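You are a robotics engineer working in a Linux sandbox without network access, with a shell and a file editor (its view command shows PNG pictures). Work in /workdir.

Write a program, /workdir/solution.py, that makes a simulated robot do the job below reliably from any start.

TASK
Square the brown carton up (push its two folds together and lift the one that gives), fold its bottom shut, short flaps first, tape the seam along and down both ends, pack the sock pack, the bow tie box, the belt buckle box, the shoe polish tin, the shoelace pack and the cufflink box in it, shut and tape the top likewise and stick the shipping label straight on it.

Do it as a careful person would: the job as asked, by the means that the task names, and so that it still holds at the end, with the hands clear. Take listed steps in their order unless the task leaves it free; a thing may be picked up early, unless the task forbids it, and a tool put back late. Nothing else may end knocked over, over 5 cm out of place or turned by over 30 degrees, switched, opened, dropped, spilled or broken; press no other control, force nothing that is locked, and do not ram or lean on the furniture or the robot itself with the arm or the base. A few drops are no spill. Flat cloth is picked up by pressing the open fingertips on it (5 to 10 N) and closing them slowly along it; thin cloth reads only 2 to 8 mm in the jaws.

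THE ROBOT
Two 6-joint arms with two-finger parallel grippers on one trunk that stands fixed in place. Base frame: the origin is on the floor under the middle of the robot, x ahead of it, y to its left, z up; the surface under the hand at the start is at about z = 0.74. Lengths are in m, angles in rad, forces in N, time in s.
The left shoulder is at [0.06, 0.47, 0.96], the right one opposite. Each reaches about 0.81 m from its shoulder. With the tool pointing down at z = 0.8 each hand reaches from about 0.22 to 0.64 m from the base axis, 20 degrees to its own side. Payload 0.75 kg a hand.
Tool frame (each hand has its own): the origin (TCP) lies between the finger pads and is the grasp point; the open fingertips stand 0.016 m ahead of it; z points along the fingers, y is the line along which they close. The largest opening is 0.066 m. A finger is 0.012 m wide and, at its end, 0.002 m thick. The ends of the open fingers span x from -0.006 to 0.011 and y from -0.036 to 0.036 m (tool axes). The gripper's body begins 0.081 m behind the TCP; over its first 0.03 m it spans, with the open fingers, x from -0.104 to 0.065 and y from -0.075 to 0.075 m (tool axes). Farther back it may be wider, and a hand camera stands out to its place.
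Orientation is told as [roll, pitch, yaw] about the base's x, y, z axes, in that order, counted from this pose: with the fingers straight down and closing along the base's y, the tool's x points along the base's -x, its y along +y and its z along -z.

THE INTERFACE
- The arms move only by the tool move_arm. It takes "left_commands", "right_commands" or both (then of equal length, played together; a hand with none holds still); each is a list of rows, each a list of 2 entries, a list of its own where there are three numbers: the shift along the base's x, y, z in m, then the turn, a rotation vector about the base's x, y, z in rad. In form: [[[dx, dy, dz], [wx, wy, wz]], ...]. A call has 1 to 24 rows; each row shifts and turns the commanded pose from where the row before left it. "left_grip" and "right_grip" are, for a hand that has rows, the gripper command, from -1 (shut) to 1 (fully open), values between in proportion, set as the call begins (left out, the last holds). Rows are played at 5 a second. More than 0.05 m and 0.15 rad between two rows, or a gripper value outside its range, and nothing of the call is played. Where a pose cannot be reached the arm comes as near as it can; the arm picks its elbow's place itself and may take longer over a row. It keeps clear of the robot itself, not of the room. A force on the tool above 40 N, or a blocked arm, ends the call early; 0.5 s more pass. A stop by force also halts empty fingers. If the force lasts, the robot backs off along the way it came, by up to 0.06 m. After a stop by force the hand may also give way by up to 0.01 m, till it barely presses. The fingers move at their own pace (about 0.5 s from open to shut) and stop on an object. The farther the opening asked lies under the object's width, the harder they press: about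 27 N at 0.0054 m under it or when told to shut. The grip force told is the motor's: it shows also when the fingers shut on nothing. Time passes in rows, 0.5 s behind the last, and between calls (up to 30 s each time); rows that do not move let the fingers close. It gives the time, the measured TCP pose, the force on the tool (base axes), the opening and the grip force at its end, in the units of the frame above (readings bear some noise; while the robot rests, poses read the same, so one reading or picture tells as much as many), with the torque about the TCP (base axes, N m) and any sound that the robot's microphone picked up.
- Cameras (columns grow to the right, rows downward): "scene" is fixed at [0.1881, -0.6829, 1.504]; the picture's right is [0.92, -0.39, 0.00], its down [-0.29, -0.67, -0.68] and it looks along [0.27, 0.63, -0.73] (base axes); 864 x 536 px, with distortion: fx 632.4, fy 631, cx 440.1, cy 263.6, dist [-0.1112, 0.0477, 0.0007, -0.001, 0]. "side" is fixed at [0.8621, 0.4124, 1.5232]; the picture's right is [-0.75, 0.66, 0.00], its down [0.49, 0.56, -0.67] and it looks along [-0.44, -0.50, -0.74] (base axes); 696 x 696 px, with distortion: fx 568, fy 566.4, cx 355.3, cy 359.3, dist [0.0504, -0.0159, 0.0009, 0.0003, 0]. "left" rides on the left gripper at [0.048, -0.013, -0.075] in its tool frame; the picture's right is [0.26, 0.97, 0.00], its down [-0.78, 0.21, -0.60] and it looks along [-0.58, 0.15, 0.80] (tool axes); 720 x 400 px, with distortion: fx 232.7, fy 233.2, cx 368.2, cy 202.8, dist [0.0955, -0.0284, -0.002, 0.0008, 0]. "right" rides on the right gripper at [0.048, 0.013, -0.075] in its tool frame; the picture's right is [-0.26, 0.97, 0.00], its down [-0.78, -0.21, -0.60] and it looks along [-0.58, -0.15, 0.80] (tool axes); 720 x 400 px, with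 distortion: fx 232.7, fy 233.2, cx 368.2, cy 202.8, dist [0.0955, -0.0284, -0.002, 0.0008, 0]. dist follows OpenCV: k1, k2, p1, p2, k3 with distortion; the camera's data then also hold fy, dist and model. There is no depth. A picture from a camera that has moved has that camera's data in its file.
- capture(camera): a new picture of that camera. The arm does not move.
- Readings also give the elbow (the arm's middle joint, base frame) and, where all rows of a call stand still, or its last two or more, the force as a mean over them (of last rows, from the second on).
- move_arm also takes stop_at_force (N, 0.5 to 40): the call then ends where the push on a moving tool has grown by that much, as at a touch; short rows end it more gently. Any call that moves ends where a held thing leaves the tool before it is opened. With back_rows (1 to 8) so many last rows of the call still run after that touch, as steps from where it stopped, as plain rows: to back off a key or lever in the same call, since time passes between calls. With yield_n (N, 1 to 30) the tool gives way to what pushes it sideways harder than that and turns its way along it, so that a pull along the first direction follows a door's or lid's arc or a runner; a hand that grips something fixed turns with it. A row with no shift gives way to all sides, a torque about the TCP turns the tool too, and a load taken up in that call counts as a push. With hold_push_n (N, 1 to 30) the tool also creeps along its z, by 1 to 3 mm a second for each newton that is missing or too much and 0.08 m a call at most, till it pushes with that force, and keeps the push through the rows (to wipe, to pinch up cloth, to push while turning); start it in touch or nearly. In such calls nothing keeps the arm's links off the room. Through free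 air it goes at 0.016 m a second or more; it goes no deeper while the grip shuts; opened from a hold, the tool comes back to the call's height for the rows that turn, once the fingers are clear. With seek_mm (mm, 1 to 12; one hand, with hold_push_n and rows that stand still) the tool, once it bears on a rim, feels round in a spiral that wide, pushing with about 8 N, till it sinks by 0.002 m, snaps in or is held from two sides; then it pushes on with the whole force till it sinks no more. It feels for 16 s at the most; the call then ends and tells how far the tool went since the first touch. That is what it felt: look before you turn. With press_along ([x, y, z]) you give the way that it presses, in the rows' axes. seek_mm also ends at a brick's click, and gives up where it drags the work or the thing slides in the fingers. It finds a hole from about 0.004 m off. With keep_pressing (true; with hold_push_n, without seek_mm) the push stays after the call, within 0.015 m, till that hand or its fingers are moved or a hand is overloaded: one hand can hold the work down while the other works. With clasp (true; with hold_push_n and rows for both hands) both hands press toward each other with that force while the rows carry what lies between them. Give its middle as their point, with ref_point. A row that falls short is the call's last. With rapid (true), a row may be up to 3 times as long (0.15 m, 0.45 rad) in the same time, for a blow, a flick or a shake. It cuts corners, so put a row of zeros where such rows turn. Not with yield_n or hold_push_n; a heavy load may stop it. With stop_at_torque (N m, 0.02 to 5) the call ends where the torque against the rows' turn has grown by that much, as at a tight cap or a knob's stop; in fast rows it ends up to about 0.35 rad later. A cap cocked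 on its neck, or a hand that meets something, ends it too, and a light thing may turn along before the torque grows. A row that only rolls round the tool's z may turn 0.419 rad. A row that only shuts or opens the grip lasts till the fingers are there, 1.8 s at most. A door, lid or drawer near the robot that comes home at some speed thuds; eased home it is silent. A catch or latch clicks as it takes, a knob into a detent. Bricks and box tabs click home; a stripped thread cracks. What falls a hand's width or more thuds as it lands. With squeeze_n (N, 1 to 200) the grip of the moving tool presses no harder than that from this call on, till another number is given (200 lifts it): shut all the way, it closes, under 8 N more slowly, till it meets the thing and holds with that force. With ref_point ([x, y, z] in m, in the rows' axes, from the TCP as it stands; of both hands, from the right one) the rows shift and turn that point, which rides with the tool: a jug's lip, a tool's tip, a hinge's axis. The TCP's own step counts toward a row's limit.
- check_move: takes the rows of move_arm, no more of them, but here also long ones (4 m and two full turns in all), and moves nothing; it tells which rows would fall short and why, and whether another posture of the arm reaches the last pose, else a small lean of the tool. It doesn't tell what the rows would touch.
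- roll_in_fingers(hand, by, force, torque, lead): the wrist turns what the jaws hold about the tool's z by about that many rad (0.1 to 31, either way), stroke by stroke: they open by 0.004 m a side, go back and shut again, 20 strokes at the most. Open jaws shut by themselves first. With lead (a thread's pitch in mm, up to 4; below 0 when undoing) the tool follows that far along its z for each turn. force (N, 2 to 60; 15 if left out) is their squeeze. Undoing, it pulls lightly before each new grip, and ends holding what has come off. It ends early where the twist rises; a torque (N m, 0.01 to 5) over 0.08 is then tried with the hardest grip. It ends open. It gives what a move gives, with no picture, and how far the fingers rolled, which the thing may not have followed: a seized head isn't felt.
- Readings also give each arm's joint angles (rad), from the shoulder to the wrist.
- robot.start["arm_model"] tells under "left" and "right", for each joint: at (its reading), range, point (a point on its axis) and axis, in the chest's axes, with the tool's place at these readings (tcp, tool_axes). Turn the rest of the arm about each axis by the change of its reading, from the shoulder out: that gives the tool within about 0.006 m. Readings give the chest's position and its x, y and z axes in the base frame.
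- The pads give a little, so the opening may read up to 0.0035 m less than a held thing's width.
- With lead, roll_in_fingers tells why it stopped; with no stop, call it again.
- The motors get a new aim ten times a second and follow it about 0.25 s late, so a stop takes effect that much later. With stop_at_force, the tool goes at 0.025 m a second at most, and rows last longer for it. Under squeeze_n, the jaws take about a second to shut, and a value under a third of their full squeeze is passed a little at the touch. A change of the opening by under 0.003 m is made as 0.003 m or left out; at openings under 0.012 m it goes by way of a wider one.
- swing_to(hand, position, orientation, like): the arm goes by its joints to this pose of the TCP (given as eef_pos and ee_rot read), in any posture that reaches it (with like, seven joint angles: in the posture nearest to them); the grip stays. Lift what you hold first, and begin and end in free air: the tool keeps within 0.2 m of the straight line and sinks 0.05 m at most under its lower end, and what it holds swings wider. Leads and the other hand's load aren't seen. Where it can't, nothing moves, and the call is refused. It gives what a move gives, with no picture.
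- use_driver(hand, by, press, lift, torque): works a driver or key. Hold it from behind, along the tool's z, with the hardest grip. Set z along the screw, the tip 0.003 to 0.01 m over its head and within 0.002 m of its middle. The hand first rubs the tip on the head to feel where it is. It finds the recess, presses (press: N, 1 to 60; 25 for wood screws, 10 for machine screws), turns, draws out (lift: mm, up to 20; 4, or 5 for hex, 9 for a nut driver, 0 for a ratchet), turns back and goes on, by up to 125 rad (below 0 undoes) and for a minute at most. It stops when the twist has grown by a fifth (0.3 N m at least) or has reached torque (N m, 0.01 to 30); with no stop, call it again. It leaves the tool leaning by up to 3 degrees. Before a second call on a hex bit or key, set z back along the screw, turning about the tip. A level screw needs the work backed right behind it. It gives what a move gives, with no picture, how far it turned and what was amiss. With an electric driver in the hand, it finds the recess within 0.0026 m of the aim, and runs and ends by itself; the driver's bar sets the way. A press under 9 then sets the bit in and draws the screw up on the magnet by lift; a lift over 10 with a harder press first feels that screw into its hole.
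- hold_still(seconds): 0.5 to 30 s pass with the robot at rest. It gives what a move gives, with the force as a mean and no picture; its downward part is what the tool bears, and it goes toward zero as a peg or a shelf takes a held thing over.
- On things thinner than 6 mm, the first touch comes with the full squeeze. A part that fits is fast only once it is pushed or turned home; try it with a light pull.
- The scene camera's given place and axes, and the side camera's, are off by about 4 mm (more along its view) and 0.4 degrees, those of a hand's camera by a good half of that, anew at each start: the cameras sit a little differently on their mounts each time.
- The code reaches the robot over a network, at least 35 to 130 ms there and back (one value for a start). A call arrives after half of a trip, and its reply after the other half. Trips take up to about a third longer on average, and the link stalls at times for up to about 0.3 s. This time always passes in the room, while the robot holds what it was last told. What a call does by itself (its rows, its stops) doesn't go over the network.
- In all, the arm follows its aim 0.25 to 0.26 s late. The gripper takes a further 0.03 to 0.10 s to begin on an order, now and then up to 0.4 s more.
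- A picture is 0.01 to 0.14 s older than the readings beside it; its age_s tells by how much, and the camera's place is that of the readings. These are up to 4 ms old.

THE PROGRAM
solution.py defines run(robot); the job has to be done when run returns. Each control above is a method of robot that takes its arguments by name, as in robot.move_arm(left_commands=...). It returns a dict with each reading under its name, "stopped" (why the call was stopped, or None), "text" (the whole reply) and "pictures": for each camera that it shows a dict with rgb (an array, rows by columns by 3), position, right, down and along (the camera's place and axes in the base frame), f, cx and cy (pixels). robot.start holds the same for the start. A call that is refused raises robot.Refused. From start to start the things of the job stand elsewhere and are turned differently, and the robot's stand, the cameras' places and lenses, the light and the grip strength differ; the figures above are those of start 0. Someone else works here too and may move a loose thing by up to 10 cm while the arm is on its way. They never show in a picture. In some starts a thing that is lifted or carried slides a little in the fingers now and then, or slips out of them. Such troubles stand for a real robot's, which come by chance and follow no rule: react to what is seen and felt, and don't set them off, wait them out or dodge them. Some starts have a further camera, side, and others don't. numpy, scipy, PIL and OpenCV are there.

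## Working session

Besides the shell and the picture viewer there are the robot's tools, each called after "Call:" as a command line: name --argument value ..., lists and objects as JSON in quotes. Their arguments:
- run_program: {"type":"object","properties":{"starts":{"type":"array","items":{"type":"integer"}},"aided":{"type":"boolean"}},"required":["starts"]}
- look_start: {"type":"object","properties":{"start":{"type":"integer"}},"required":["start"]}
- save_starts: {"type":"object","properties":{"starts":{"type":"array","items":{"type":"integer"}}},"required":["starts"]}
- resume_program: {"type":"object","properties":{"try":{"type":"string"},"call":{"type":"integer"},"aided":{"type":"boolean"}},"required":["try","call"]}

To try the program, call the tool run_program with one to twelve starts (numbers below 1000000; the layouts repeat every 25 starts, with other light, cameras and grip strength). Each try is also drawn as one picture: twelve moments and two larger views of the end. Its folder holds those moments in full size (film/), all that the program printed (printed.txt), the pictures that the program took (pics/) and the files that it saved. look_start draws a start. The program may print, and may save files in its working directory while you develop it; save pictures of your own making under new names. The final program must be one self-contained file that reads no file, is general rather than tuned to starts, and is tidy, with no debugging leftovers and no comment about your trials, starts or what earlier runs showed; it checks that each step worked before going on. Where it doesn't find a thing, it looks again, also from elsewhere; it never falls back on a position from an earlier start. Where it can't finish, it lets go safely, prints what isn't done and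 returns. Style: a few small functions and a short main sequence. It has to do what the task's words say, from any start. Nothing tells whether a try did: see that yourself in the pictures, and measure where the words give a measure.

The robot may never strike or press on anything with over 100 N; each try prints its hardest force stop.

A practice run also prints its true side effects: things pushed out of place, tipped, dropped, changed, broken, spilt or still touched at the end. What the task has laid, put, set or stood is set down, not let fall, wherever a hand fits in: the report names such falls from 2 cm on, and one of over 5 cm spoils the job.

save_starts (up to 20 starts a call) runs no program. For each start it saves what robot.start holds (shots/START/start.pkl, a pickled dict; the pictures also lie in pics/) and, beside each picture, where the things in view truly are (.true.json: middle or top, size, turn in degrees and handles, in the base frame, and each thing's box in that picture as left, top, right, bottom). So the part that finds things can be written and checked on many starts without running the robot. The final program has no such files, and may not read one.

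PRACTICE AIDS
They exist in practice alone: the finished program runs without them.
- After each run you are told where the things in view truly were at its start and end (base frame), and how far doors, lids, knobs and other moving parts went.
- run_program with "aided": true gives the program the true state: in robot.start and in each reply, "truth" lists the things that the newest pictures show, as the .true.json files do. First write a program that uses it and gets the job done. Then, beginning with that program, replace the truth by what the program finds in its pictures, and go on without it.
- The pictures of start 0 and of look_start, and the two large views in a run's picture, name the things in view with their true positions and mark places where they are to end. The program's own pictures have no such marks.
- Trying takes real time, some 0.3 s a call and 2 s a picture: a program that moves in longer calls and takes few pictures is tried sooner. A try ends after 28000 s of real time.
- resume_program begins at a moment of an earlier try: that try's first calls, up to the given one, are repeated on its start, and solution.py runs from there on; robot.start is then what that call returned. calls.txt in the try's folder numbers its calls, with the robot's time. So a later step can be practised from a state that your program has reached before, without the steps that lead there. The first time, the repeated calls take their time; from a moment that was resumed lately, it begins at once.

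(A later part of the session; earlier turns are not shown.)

View /workdir/v/m.png

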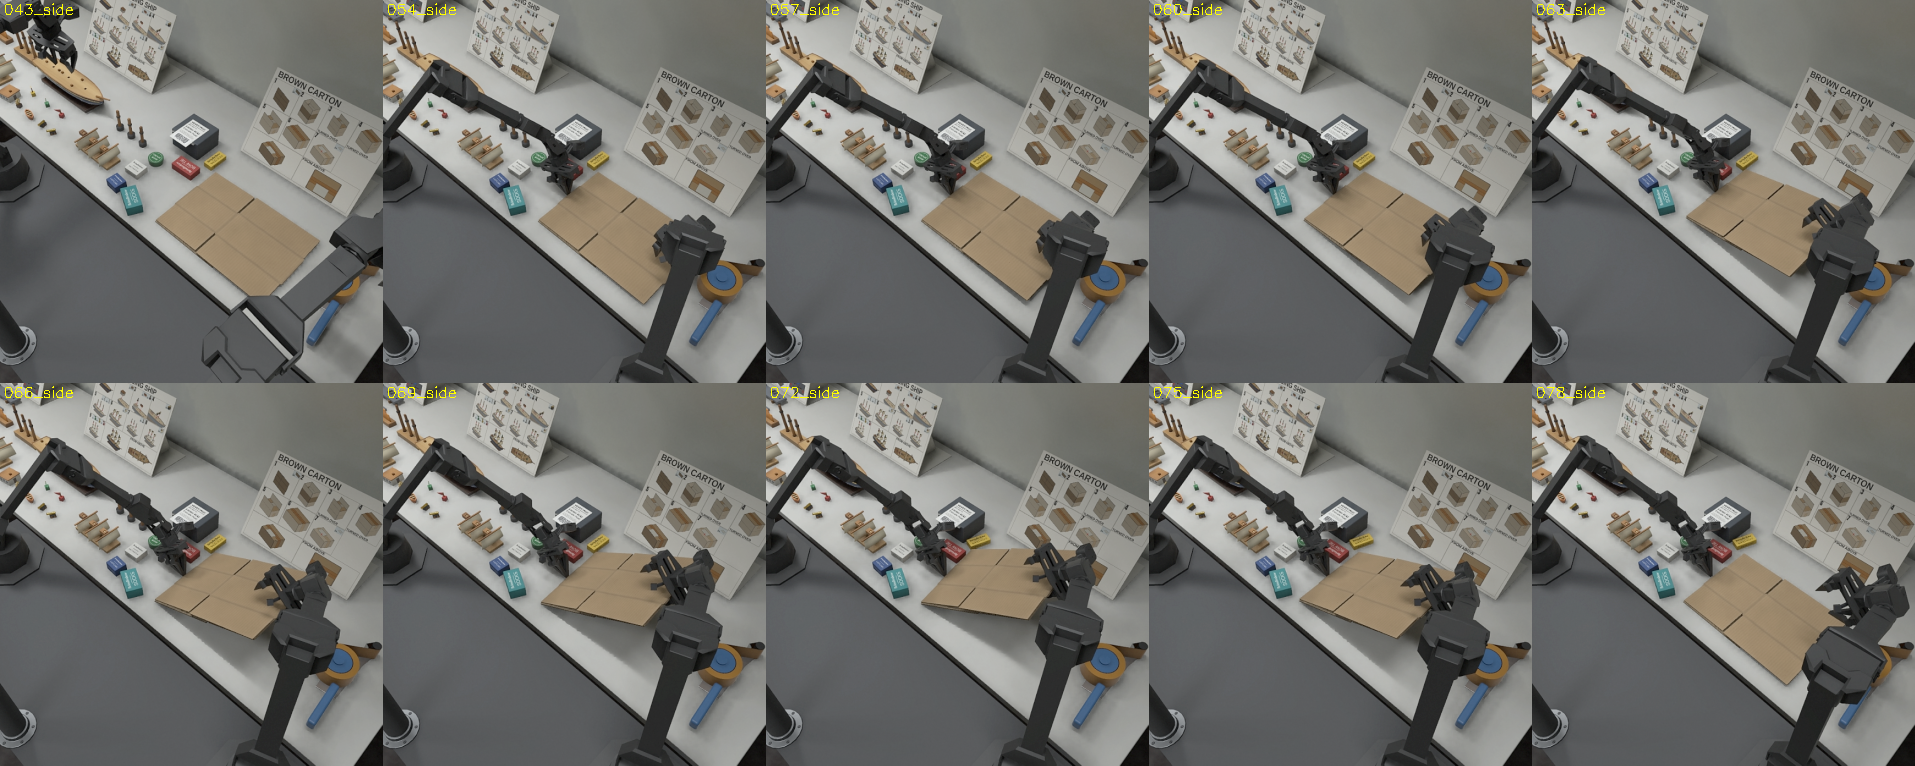

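```bash
cd /workdir; ls; ls dev runs; wc -l dev/*.py
```

```text
__pycache__
dev
pics
runs
shots
solution.py
start0
v
dev:
a1.py
a2.py
a3.py
a4.py
arm.py
base.py
cam.py
e1.py
e2.py
e3.py
e4.py
kin.py
lg
mk.sh
mont.py
t.py
vis.py

runs:
003_start0
004_start0
005_start0
005_start11
006_start24
007_start24
008_start24
   26 dev/a1.py
   11 dev/a2.py
   15 dev/a3.py
   26 dev/a4.py
  108 dev/arm.py
   41 dev/base.py
   20 dev/cam.py
   10 dev/e1.py
   23 dev/e2.py
   10 dev/e3.py
   14 dev/e4.py
   40 dev/kin.py
   25 dev/mont.py
    4 dev/t.py
   86 dev/vis.py
  459 total
```

```bash
cd /workdir; cat dev/kin.py dev/cam.py dev/arm.py
```

```text
import numpy as np
from scipy.spatial.transform import Rotation as Rot
DOWN=np.diag([-1.,1,-1])
SIDE={'left':-1,'right':1}
LO=np.array([-3.054,-1.815,0.035,-3.054,-1.833,-3.054]); HI=np.array([3.054,1.222,3.107,3.054,2.199,3.054])
UPPER=np.array([0.05955,0,0.3]); FORE=0.3; WRIST=0.1997
FLANGE=np.array([[0,0,1.],[0,1,0],[-1,0,0]])
def rx(a): c,s=np.cos(a),np.sin(a); return np.array([[1,0,0],[0,c,-s],[0,s,c]])
def ry(a): c,s=np.cos(a),np.sin(a); return np.array([[c,0,s],[0,1,0],[-s,0,c]])
def rz(a): c,s=np.cos(a),np.sin(a); return np.array([[c,-s,0],[s,c,0],[0,0,1]])
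def rv(w): return Rot.from_rotvec(w).as_matrix()
def logr(R): return Rot.from_matrix(R).as_rotvec()
def unit(v): v=np.asarray(v,float); return v/np.linalg.norm(v)
def shoulder(h): return np.array([0.06,-0.47*SIDE[h],0.96])
def chain(h,q):
    s=SIDE[h]; p0=shoulder(h)
    A=rz(s*q[0]); B=A@ry(q[1]); e=p0+B@UPPER
    C=B@ry(q[2]-np.pi/2); w=e+C[:,0]*FORE
    D=C@rx(s*q[3]); E=D@ry(q[4]); F=E@rx(s*q[5])
    pts=[p0,p0,e,w,w,w]; ax=[s*A[:,2],A[:,1],B[:,1],s*C[:,0],D[:,1],s*E[:,0]]
    return w+F[:,0]*WRIST, F@FLANGE, np.array(pts), np.array(ax)
def fk(h,q): return chain(h,q)[:2]
def ik(h,p,R,near):
    s=SIDE[h]; w=p-R[:,2]*WRIST-shoulder(h)
    yaw=np.arctan2(w[1],w[0]); r=np.hypot(w[0],w[1]); d=np.hypot(r,w[2]); L=np.linalg.norm(UPPER)
    if d>L+FORE-1e-4: return None
    a=np.arccos((L*L+d*d-FORE**2)/(2*L*d)); b=np.arccos((L*L+FORE**2-d*d)/(2*L*FORE))
    off=np.arctan2(UPPER[0],UPPER[2])
    q1=np.pi/2-np.arctan2(w[2],r)-a-off; q2=np.pi-b+off
    M=(rz(yaw)@ry(q1+q2-np.pi/2)).T@R@FLANGE.T
    best=None
    for g in (1,-1):
        q4=g*np.arccos(np.clip(M[0,0],-1,1)); q3=np.arctan2(g*M[1,0],-g*M[2,0]); q5=np.arctan2(g*M[0,1],g*M[0,2])
        q=np.array([s*yaw,q1,q2,s*q3,q4,s*q5])
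        if best is None or np.abs(q-near).sum()<np.abs(best-near).sum(): best=q
    return best
def joints(r,h): return np.delete(np.array(r[h+'_joint angles']),2)
def pose(r,h): return np.array(r[h+'_eef_pos']), Rot.from_euler('xyz',r[h+'_ee_rot']).as_matrix()@DOWN
def tool(z,y):
    z=unit(z); y=unit(y-z*np.dot(y,z)); return np.column_stack([np.cross(y,z),y,z])
import cv2
def Kmat(c): return np.array([[c['f'],0,c['cx']],[0,c.get('fy',c['f']),c['cy']],[0,0,1.]])
def caxes(c):
    U,_,V=np.linalg.svd(np.column_stack([c['right'],c['down'],c['along']])); return U@V
def project(c,P):
    X=(np.atleast_2d(P)-np.array(c['position']))@caxes(c)
    x,y=X[:,0]/X[:,2],X[:,1]/X[:,2]; k1,k2,p1,p2,k3=c.get('dist',[0]*5); r=x*x+y*y; g=1+k1*r+k2*r*r+k3*r**3
    return np.column_stack([c['f']*(x*g+2*p1*x*y+p2*(r+2*x*x))+c['cx'],c.get('fy',c['f'])*(y*g+p1*(r+2*y*y)+2*p2*x*y)+c['cy']])
def rays(c,uv):
    n=cv2.undistortPointsIter(np.array(uv,float).reshape(-1,1,2),Kmat(c),np.array(c.get('dist',[0]*5),float),None,None,(3,30,1e-8)).reshape(-1,2)
    return np.column_stack([n,np.ones(len(n))])@caxes(c).T
def onplane(c,uv,z):
    d=rays(c,uv); o=np.array(c['position']); return o+d*((z-o[2])/d[:,2:3])
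def loadpic(f):
    import json
    c=json.load(open(f[:-4]+'.json')); c['rgb']=cv2.imread(f)[:,:,::-1].copy(); return c
def ortho(c,x0,x1,y0,y1,z,res=0.001):
    xs=np.arange(x1,x0,-res); ys=np.arange(y1,y0,-res); X,Y=np.meshgrid(xs,ys,indexing='ij')
    uv=project(c,np.column_stack([X.ravel(),Y.ravel(),np.full(X.size,z)])).astype(np.float32).reshape(X.shape+(2,))
    return cv2.remap(c['rgb'],uv[...,0],uv[...,1],cv2.INTER_CUBIC)
FRICTION=np.array([5.,13,10,5,3,7])*1e-3
class Unreachable(Exception): pass
class Arm:
    def __init__(s,name,r):
        s.name=name; s.q=joints(r,name); s.way=np.zeros(6); s.bias=np.zeros(6); s.cal=np.zeros(18); s.sent=(pose(r,name)[0]+[0,0,0.008],DOWN); s.load=None
    def true(s,q=None,cal=None):
        c=s.cal if cal is None else cal; p,R=fk(s.name,(s.q if q is None else q)+c[:6]); o=shoulder(s.name); B=rv(c[9:12])
        return o+B@(p-o)+c[6:9],B@R
    def solve(s,P,near=None):
        c=s.cal; o=shoulder(s.name); B=rv(c[9:12]).T; q=ik(s.name,o+B@(P[0]-c[6:9]-o),B@P[1],(s.q if near is None else near)+c[:6])
        if q is None: raise Unreachable(f'{s.name} {P[0]}')
        q=q-c[:6]
        if (q<LO+0.03).any() or (q>HI-0.03).any() or q[2]<0.5: raise Unreachable(f'{s.name} {P[0]} {q}')
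        return q
    def track(s,poses,step=0.03,turn=0.1,q=None):
        q=s.q if q is None else q; a=s.true(q); out=[]
        for b in poses:
            d=b[0]-a[0]; t=logr(b[1]@a[1].T); n=int(max(np.linalg.norm(d)/step,np.linalg.norm(t)/turn))+1
            for k in range(1,n+1): q=s.solve((a[0]+d*k/n,rv(t*k/n)@a[1]),q); out.append(q)
            a=b
        return out
    def sweep(s,q,start=None):
        a=s.q if start is None else start; n=int(np.abs(q-a).max()/0.1)+1
        return [a+(q-a)*k/n for k in range(1,n+1)]
    def sag(s,q):
        p,R,pts,ax=chain(s.name,q); tau=lambda P: np.cross(P-pts,[0,0,-1.]).__mul__(ax).sum(1)
        out=tau(p-0.1*R[:,2])*[0,0.055,0.0,0.16,0.12,0]
        if s.load is not None: out+=tau(p+R@s.load[0])*s.load[1]
        return out
    def aim(s,q):
        d=q-s.q; s.way=np.clip(s.way+d/0.002,-1,1); s.q=q
        return fk(s.name,np.clip(q+FRICTION*s.way-s.sag(q)+s.bias,LO+0.005,HI-0.005))
    def read(s,r): return ik(s.name,*pose(r,s.name),joints(r,s.name))
class Rig:
    def __init__(s,robot):
        s.robot=robot; s.r=robot.start; s.L=Arm('left',s.r); s.R=Arm('right',s.r); s.arms={'left':s.L,'right':s.R}; s.fixed={n:np.zeros(6) for n in ('scene','side') if n in s.r['pictures']}
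    def call(s,name,**kw):
        r=getattr(s.robot,name)(**kw)
        if 'clock' in r: s.r=r
        return r
    def play(s,left=None,right=None,**kw):
        paths={a:list(p) for a,p in ((s.L,left),(s.R,right)) if p is not None}; n=max(len(p) for p in paths.values()); rows={a:[] for a in paths}
        for k in range(n):
            goal={a:a.aim(p[min(k,len(p)-1)]) for a,p in paths.items()}
            delta={a:(g[0]-a.sent[0],logr(g[1]@a.sent[1].T)) for a,g in goal.items()}
            m=int(max(max(np.linalg.norm(d)/0.049,np.linalg.norm(t)/0.148) for d,t in delta.values()))+1
            for a,(d,t) in delta.items(): rows[a]+=[[(d/m).tolist(),(t/m).tolist()]]*m; a.sent=goal[a]
        for k in range(0,len(rows[a]),24):
            r=s.call('move_arm',**{a.name+'_commands':v[k:k+24] for a,v in rows.items()},**kw)
            if r['stopped']:
                for a in paths: a.sent=pose(r,a.name); a.q=a.read(r); a.way[:]=0
                return False
        return True
    def go(s,left=None,right=None,step=0.03,turn=0.1,**kw):
        t={a.name:a.track(p if isinstance(p,list) else [p],step,turn) for a,p in ((s.L,left),(s.R,right)) if p is not None}
        return s.play(**t,**kw)
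    def settle(s,*arms,tol=0.002,tries=3):
        for _ in range(tries):
            todo={}
            for a in arms:
                q=a.read(s.r); e=a.q-q; (p,R),(p2,R2)=a.true(),a.true(q)
                if np.linalg.norm(p-p2)<tol and np.linalg.norm(logr(R@R2.T))<tol*5: continue
                big=np.abs(e)>0.0015; a.bias+=np.clip(e,-0.03,0.03)*big; a.way=np.where(big,np.where(a.way*e<0,0.7*np.sign(e),a.way),a.way); todo[a.name]=[a.q]
            if not todo: return
            s.play(**todo)
    def swing(s,a,q):
        g=a.aim(q); e=Rot.from_matrix(g[1]@DOWN.T).as_euler('xyz')
        s.call('swing_to',hand=a.name,position=g[0].tolist(),orientation=e.tolist(),like=np.insert(q,2,0).tolist()); a.sent=g
    def at(s,a): return a.true(a.read(s.r))
    def shoot(s,name):
        c=dict(s.call('capture',camera=name)['pictures'][name],name=name)
        if name in SIDE: c['q']=s.arms[name].read(s.r); c['read']=pose(s.r,name)
        return c
    def camera(s,c,cal=None):
        if c['name'] in SIDE:
            a=s.arms[c['name']]; cal=a.cal if cal is None else cal; p,R=a.true(c['q'],cal); p0,R0=c['read']; o=R0.T@(np.array(c['position'])-p0)+cal[12:15]
            A=R@rv(cal[15:18])@R0.T@caxes(c); return dict(c,position=p+R@o,right=A[:,0],down=A[:,1],along=A[:,2])
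        cal=s.fixed[c['name']] if cal is None else cal
        return moved(c,rv(cal[3:]),cal[:3],np.array(c['position']))
    def look(s,name): return s.camera(s.shoot(name))
HAND_CAM={'left':np.array([0.048,-0.013,-0.075]),'right':np.array([0.048,0.013,-0.075])}
def view_pose(h,target,eye,roll):
    """tool pose whose camera, at eye, has target a little above the fingers"""
    look=unit(target-eye); s=unit(np.cross([0,0,1.],(target-shoulder(h))*[1,1,0])); R=tool(look,s)@rz(roll)@ry(0.5)
    return eye-R@HAND_CAM[h],R
PARK={'left':np.array([-0.1,-0.35,1.9,0,1.4,0]),'right':np.array([-0.1,-0.35,1.9,0,1.4,0])}
ARM_SIGMA=np.array([.015,.015,.015,.05,.05,.04]+[.008]*3+[.008]*3+[.002]*3+[.004]*3); FIXED_SIGMA=np.array([.005]*3+[.006]*3)
def flat_boxes(x): return carton_boxes(np.array([x[0],x[1],TABLE+BOARD]),rz(x[2]),np.radians(2.2))
def calibrate(rig,flat):
    mid=np.array([flat[0],flat[1],TABLE])+rz(flat[2])@[0,-0.085,0]; shots=[]
    for a in (rig.R,rig.L):
        u=unit((mid-shoulder(a.name))*[1,1,0]); v=np.cross([0,0,1.],u); far=np.linalg.norm((mid-shoulder(a.name))[:2])
        for back,side,up,roll in [(0.10,0,0.33,0),(0.12,0.1,0.28,1.3),(0.22,0.12,0.24,0.3),(0.22,-0.12,0.24,-0.3),(0.12,-0.1,0.28,-1.3),(0.0,0,0.27,-2.2),(0.26,0,0.22,0)]:
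            for extra in (0,0.04,0.08,0.12,0.16,0.2,0.25,0.3):
                try:
                    eye=mid-u*(back+extra)+v*side+[0,0,up]; eye[0]=min(eye[0],0.52); P=view_pose(a.name,mid,eye,roll); q=a.solve(P,np.array([0,0,1.5,0,1,0]))
                    if q[2]>0.8: break
                except Unreachable: q=None
            if q is None: continue
            rig.play(**{a.name:a.sweep(q)}); shots.append(rig.shoot(a.name))
        rig.play(**{a.name:a.sweep(PARK[a.name])})
    shots+=[rig.shoot(n) for n in rig.fixed]
    part={'left':slice(3,21),'right':slice(21,39),'scene':slice(39,45),'side':slice(45,51)}; sigma=np.concatenate([[.02,.02,.05],ARM_SIGMA,ARM_SIGMA,FIXED_SIGMA,FIXED_SIGMA])
    x,inl,n,sd=fit(np.concatenate([flat,np.zeros(48)]),sigma,flat_boxes,[(card_map(c),lambda x,c=c:rig.camera(c,x[part[c['name']]])) for c in shots],(35,20,8,4,3))
    for h in SIDE: rig.arms[h].cal=x[part[h]]
    for k in rig.fixed: rig.fixed[k]=x[part[k]]
    log('calib',x[:3],inl,n,'\n',np.round(x[3:21]*1000),'\n',np.round(x[21:39]*1000),'\n',np.round(x[39:]*1000))
    return x[:3]
```

```bash
cd /workdir; cat dev/vis.py dev/base.py dev/e4.py dev/mk.sh dev/t.py dev/lg dev/mont.py
```

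```text
from scipy.optimize import least_squares
from scipy.ndimage import map_coordinates
TABLE=0.74; BOARD=0.0035; LONG=0.24; SHORT=0.17; TALL=0.106; FLAP=0.085
def carton_boxes(p,R,angle,bottom=(0,0,0,0),top=(0,0,0,0)):
    """frame: x bottom->top, y along the long side, z from front wall to back wall; origin middle of front wall's inner face.
    walls order: front,left,back,right"""
    d=SHORT*np.array([0,-np.cos(angle),np.sin(angle)]); A=np.array([0,-LONG/2,0]); c=[A,-A,-A+d,A+d]; X=np.array([1.,0,0]); out=[]
    for i in range(4):
        a,b=c[i],c[(i+1)%4]; L=np.linalg.norm(b-a); e=(b-a)/L; n=np.cross(X,e); m=(a+b)/2-n*BOARD/2; hh=TALL/2-(i%2)*0.004
        out.append((m,np.column_stack([X,e,n]),np.array([hh,L/2,BOARD/2])))
        for s,f in ((-1,bottom[i]),(1,top[i])):
            u=s*X*np.cos(f)+n*np.sin(f)
            out.append((m+s*hh*X+u*FLAP/2,np.column_stack([u,e,np.cross(u,e)]),np.array([FLAP/2,L/2-0.002-0.001*(i%2),BOARD/2])))
    return [(p+R@m,R@M,h) for m,M,h in out]
def hits(o,d,boxes):
    best=np.full(len(d),np.inf); face=np.full(len(d),-1)
    for k,(m,M,h) in enumerate(boxes):
        a=(o-m)@M; b=d@M; b[b==0]=1e-12; t1=(-np.sign(b)*h-a)/b; t2=(np.sign(b)*h-a)/b
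        t=t1.max(1); ok=(t<t2.min(1))&(t>0)&(t<best); best[ok]=t[ok]; face[ok]=3*k+t1.argmax(1)[ok]
    return best,face
def edge_samples(boxes,step=0.008):
    ids=[];loc=[];tan=[]
    for k,(m,M,h) in enumerate(boxes):
        for a in range(3):
            n=int(2*h[a]/step)
            if n<2: continue
            for s1 in (-1,1):
                for s2 in (-1,1):
                    P=np.zeros((n,3)); P[:,a]=((np.arange(n)+.5)/n*2-1)*h[a]; P[:,(a+1)%3]=s1*h[(a+1)%3]; P[:,(a+2)%3]=s2*h[(a+2)%3]
                    ids+= [k]*n; loc.append(P); tan.append(np.tile(np.eye(3)[a],(n,1)))
    return np.array(ids),np.vstack(loc),np.vstack(tan)
def place(boxes,ids,loc):
    m=np.array([b[0] for b in boxes]); M=np.array([b[1] for b in boxes]); return m[ids]+np.einsum('nij,nj->ni',M[ids],loc)
def outline(c,boxes,hide=()):
    ids,loc,tan=edge_samples(boxes); P=place(boxes,ids,loc); o=np.array(c['position']); X=(P-o)@caxes(c)
    H,W=c['rgb'].shape[:2]; k=(X[:,2]>0.02)&(np.abs(X[:,0])<X[:,2]*W*0.55/c['f'])&(np.abs(X[:,1])<X[:,2]*H*0.55/c['f'])
    ids,loc,tan,P=ids[k],loc[k],tan[k],P[k]
    if not len(ids): return ids,loc,np.zeros((0,2)),np.zeros((0,2))
    uv=project(c,P); t=project(c,place(boxes,ids,loc+tan*0.001))-uv; n=t[:,::-1]*[1,-1]/np.maximum(np.linalg.norm(t,axis=1),1e-9)[:,None]
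    a=hits(o,rays(c,uv+0.3*n),boxes)[1]>=0; b=hits(o,rays(c,uv-0.3*n),boxes)[1]>=0
    n[a]*=-1; k=(a!=b)&(hits(o,rays(c,uv+4*n),boxes)[1]<0)&(uv>3).all(1)&(uv<[W-4,H-4]).all(1)
    if len(hide): k&=hits(o,P-o,hide)[0]>1
    return ids[k],loc[k],uv[k],n[k]
def balance(c):
    im=cv2.GaussianBlur(c['rgb'].astype(np.float32),(0,0),0.7)+2; s=im[::4,::4].reshape(-1,3); L=np.log(s); g=s[:,1]
    k=(np.abs(L[:,0]-L[:,2]-0.08)<0.25)&(np.abs(L[:,0]+L[:,2]-2*L[:,1])<0.16)&(g>70); k&=g>np.percentile(g[k],60) if k.sum()>100 else k
    return im/(np.median(s[k],0) if k.sum()>50 else np.array([150,146,137.]))
def ramp(x,a,b): return np.clip((x-a)/(b-a),0,1)
def card_map(c):
    im=balance(c); L=np.log(im); warm=L[...,0]-L[...,2]; green=L[...,1]-0.6*L[...,0]-0.4*L[...,2]; v=im.max(2)
    card=ramp(warm,0.1,0.4)*ramp(np.abs(green),0.22,0.14)*ramp(warm,1.0,0.85)
    dark=((v<0.42)&(card<0.6))|(v<0.16); blind=cv2.dilate(cv2.morphologyEx(dark.astype(np.uint8),cv2.MORPH_OPEN,np.ones((7,7))),np.ones((5,5)))
    return np.maximum(card,ramp(v,0.55,0.25)),blind
def find_edges(maps,uv,n,reach,k=4):
    S,blind=maps; t=np.arange(-reach-k,reach+k+1); xy=uv[:,None]+t[None,:,None]*n[:,None]; co=[xy[...,1],xy[...,0]]
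    s=map_coordinates(S,co,order=1,mode='nearest'); b=map_coordinates(blind,co,order=0,cval=1)
    cs=np.cumsum(np.pad(s,((0,0),(1,0))),1); cb=np.cumsum(np.pad(b.astype(float),((0,0),(1,0))),1); i=np.arange(k,len(t)-k)
    r=((cs[:,i]-cs[:,i-k])-(cs[:,i+k+1]-cs[:,i+1]))/k; r[cb[:,i+k+1]-cb[:,i-k]>0]=0
    j=(r-0.25*np.abs(t[i])/reach).argmax(1); a=np.arange(len(uv)); ok=r[a,j]>0.5
    w=np.maximum(s[:,:-1]-s[:,1:],0)*(np.abs(t[:-1]+.5-t[i][j][:,None])<2.6); at=(w*(t[:-1]+.5)).sum(1)/np.maximum(w.sum(1),1e-6)
    return ok&(w.sum(1)>0.3),uv+at[:,None]*n
def moved(c,M,d,about):
    A=M@caxes(c); return dict(c,position=about+M@(np.array(c['position'])-about)+d,right=A[:,0],down=A[:,1],along=A[:,2])
def fit(x,sigma,model,views,reaches=(25,14,7,4,3),mean=None):
    """views: (maps, camera(x))"""
    mean=x.copy() if mean is None else mean
    for reach in reaches:
        boxes=model(x); M=[]; tot=0
        for maps,cam in views:
            ids,loc,uv,n=outline(cam(x),boxes)
            if not len(ids): continue
            ok,at=find_edges(maps,uv,n,reach); M.append((cam,ids[ok],loc[ok],at[ok],n[ok])); tot+=(map_coordinates(maps[1],uv.T[::-1],order=0)==0).sum()
        def res(x):
            boxes=model(x); r=np.concatenate([((project(cam(x),place(boxes,ids,loc))-at)*n).sum(1) for cam,ids,loc,at,n in M]); s=max(reach/4,0.8)
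            return r,s
        def cost(x):
            r,s=res(x); return np.concatenate([np.sign(r)*np.sqrt(np.log1p((r/s)**2))*0.5,(x-mean)/sigma])
        sol=least_squares(cost,x,x_scale=sigma,max_nfev=12); x=sol.x
    r=res(x)[0]; return x,(np.abs(r)<1.5).sum()/max(tot,1),len(r),np.sqrt(np.diag(np.linalg.inv(sol.jac.T@sol.jac)))
def draw(c,boxes,im=None,col=(0,255,0)):
    im=c['rgb'][:,:,::-1].copy() if im is None else im
    ids,loc,tan=edge_samples(boxes,0.003); P=place(boxes,ids,loc); o=np.array(c['position']); X=(P-o)@caxes(c)
    k=(hits(o,P-o,boxes)[0]>0.995)&(X[:,2]>0.02)&(np.abs(X[:,0])<1.8*X[:,2])&(np.abs(X[:,1])<1.2*X[:,2])
    for u in project(c,P[k]).round().astype(int):
        if 0<=u[0]<im.shape[1] and 0<=u[1]<im.shape[0]: im[u[1],u[0]]=col
    return im
import sys, os, pickle, json, glob, time
LOG=open('log.txt','w')
def log(*a):
    print(*a,file=LOG); LOG.flush()
np.set_printoptions(precision=4,suppress=True,linewidth=200)
TRUTH={}; NOW={}; COUNT=[0]; REC=[]
_call=Rig.call
def _logged(s,name,**kw):
    COUNT[0]+=1; r=_call(s,name,**kw)
    NOW.clear()
    for t in r.get('truth',[]): TRUTH[t['name']]=t; NOW[t['name']]=t
    if name=='capture': log(COUNT[0],'capture',kw['camera']); return r
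    REC.append((COUNT[0],name,{h:(a.q.copy(),a.way.copy(),a.bias.copy(),a.sent,a.read(r) if 'clock' in r else None,a.load) for h,a in s.arms.items()}))
    for h,a in s.arms.items():
        if h+'_commands' in kw or kw.get('hand')==h:
            q=a.read(r)
            if q is None: q=joints(r,h)
            p,R=a.true(q); p0,R0=a.true()
            log(COUNT[0],h[0],'at',np.round(p,3),'err',np.round((p-p0)*1000).astype(int),'rot',np.round(logr(R@R0.T)*1000).astype(int),'F',r[h+'_force'],'w',r[h+'_width'],'q',np.round(q,2))
    extra=[l for l in r['text'].split('\n') if not l.startswith(('left_','right_','chest','clock','left joints allow','right joints allow','stops so far'))]
    if extra: log('   !!',extra)
    return r
Rig.call=_logged
def state(tag=''):
    f=lambda *ns:' '.join(('%g'%NOW['brown carton '+n]['now'] if 'brown carton '+n in NOW else '.') for n in ns); c=NOW.get('brown carton'); g=NOW.get('blue tape gun')
    W=('front','left','back','right')
    log('  ##',COUNT[0],tag,c and (c['centre'],c['yaw'],c['tilt']),'inside',NOW.get('brown carton inside',{}).get('top'),'| wall',f('right wall','left wall'),'| bot',f(*[w+' bottom flap' for w in W]),'| top',f(*[w+' top flap' for w in W]),'| gun',g and (g['centre'],g['yaw'],g['tilt'],g.get('handles')))
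def snap(rig,tag='',cams=('scene','side')):
    seen={}
    for c in cams:
        if c in SIDE or c in rig.fixed: rig.shoot(c); seen.update(NOW)
    NOW.update(seen); state(tag)
def checkpoint(rig,tag,**data):
    robot=rig.robot; rig.robot=None; r=rig.r; rig.r={k:v for k,v in r.items() if k!='pictures'}
    pickle.dump((COUNT[0],{k:(v.__dict__ if isinstance(v,Arm) else v) for k,v in rig.__dict__.items() if k!='arms'},data,TRUTH),open(f'ck_{tag}.pkl','wb')); rig.robot=robot; rig.r=r
    pickle.dump(REC,open('rec.pkl','wb')); log('CHECKPOINT',tag,COUNT[0])
def restore(robot,run,tag):
    f=sorted(glob.glob(f'/workdir/runs/{run}*/ck_{tag}.pkl'))[0]; n,d,data,T=pickle.load(open(f,'rb')); COUNT[0]=n; TRUTH.update(T)
    rig=Rig.__new__(Rig); rig.__dict__.update(d); rig.robot=robot
    for k in 'LR': a=Arm.__new__(Arm); a.__dict__.update(d[k]); setattr(rig,k,a)
    rig.arms={'left':rig.L,'right':rig.R}; return rig,data
def tip(P,R,y=0): return (np.array(P,float)-R@[0.002,y,0.016],R)
def run(robot):
    rig,d=restore(robot,'006','cal'); L,R=rig.L,rig.R; f=d['flat']; C=rz(f[2]); o=np.array([f[0],f[1],TABLE]); W=lambda x,y,z:o+C@[x,y,z]; n0=np.array([0,0,1.5,0,1,0]); rad=np.radians
    Lp=lambda t,y=0.123,z=0.0:tip(W(0,y,z),C@rx(-rad(t))@DOWN)
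    Rp=lambda t,y,z:tip(W(0,-0.29+y,z),C@rx(rad(t))@DOWN)
    up=lambda P,z:(P[0]+[0,0,z],P[1])
    rig.play(left=L.sweep(L.solve(up(Lp(25,0.13),0.08),n0)),right=R.sweep(R.solve(up(Rp(22,-0.012,0),0.08),n0)),left_grip=-1,right_grip=-1)
    rig.go(left=Lp(22,0.13,0.006),right=Rp(22,-0.012,0.005)); rig.settle(L,R)
    rig.go(left=Lp(22,0.123,-0.002),right=Rp(22,0,0.002),step=0.005); snap(rig,'touch',['side'])
    for push,z in [(0.01,0.003),(0.02,0.004),(0.03,0.006),(0.04,0.01),(0.05,0.015),(0.055,0.03),(0.055,0.05)]:
        ok=rig.go(left=Lp(22,0.123-push*0.7,-0.002),right=Rp(22,push,z),step=0.005); snap(rig,push,['side','left'] if push==0.03 else ['side'])
        if not ok: break
    rig.shoot('right')
    checkpoint(rig,'end')
#!/bin/bash
cd /workdir; cat dev/kin.py dev/cam.py dev/vis.py dev/arm.py dev/base.py "$@" > solution.py; python3 -m py_compile solution.py
exec(open('/workdir/dev/kin.py').read()); exec(open('/workdir/dev/cam.py').read())
np.set_printoptions(precision=4,suppress=True,linewidth=200)
import glob,json,pickle
exec(open('/workdir/dev/vis.py').read())
#!/bin/bash
d=$(ls -d /workdir/runs/* | sort -V | tail -1); [ -n "$2" ] && d=$(ls -d /workdir/runs/$2* | head -1)
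grep -v capture $d/log.txt | grep -E "${1:-.}" | sed 's/  */ /g; s/, /,/g' | cut -c1-${W:-210}; tail -5 $d/printed.txt
#!/usr/bin/env python3
"""mont.py run pattern [scale] [cols] [crop x0,y0,x1,y1] [range a:b]"""
import cv2, numpy as np, sys, glob, os
run=sys.argv[1]
if not os.path.isdir(run): run=sorted(glob.glob('/workdir/runs/%03d_*'%int(run)))[0] if int(run)>0 else sorted(glob.glob('/workdir/runs/*'),key=lambda s:int(os.path.basename(s).split('_')[0]))[-1]
pat=sys.argv[2]; sc=float(sys.argv[3]) if len(sys.argv)>3 else 0.6; cols=int(sys.argv[4]) if len(sys.argv)>4 else 3
crop=[int(x) for x in sys.argv[5].split(',')] if len(sys.argv)>5 and sys.argv[5]!='-' else None
fs=[]
for p in pat.split(','): fs+=sorted(glob.glob(run+'/'+p if '/' in p else run+'/pics/*'+p+'*.png'))
fs=[f for f in fs if not os.path.basename(f).startswith('000_')] or fs
if len(sys.argv)>6:
    if ':' in sys.argv[6]: fs=fs[slice(*[int(x) if x else None for x in sys.argv[6].split(':')])]
    else: fs=[fs[int(x)] for x in sys.argv[6].split(',')]
ims=[]
for f in fs:
    im=cv2.imread(f)
    if crop: im=im[crop[1]:crop[3],crop[0]:crop[2]]
    im=cv2.resize(im,None,fx=sc,fy=sc,interpolation=cv2.INTER_AREA if sc<1 else cv2.INTER_CUBIC)
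    im=(255*(im/255.)**0.7).astype(np.uint8)
    cv2.putText(im,os.path.basename(f)[:-4],(3,14),0,0.5,(0,255,255),1); ims.append(im)
H=max(i.shape[0] for i in ims); W=max(i.shape[1] for i in ims)
ims=[cv2.copyMakeBorder(i,0,H-i.shape[0],0,W-i.shape[1],0) for i in ims]
while len(ims)%cols: ims.append(np.zeros_like(ims[0]))
cv2.imwrite('/workdir/v/m.png',np.vstack([np.hstack(ims[k:k+cols]) for k in range(0,len(ims),cols)]))
print(run,len(fs))
```

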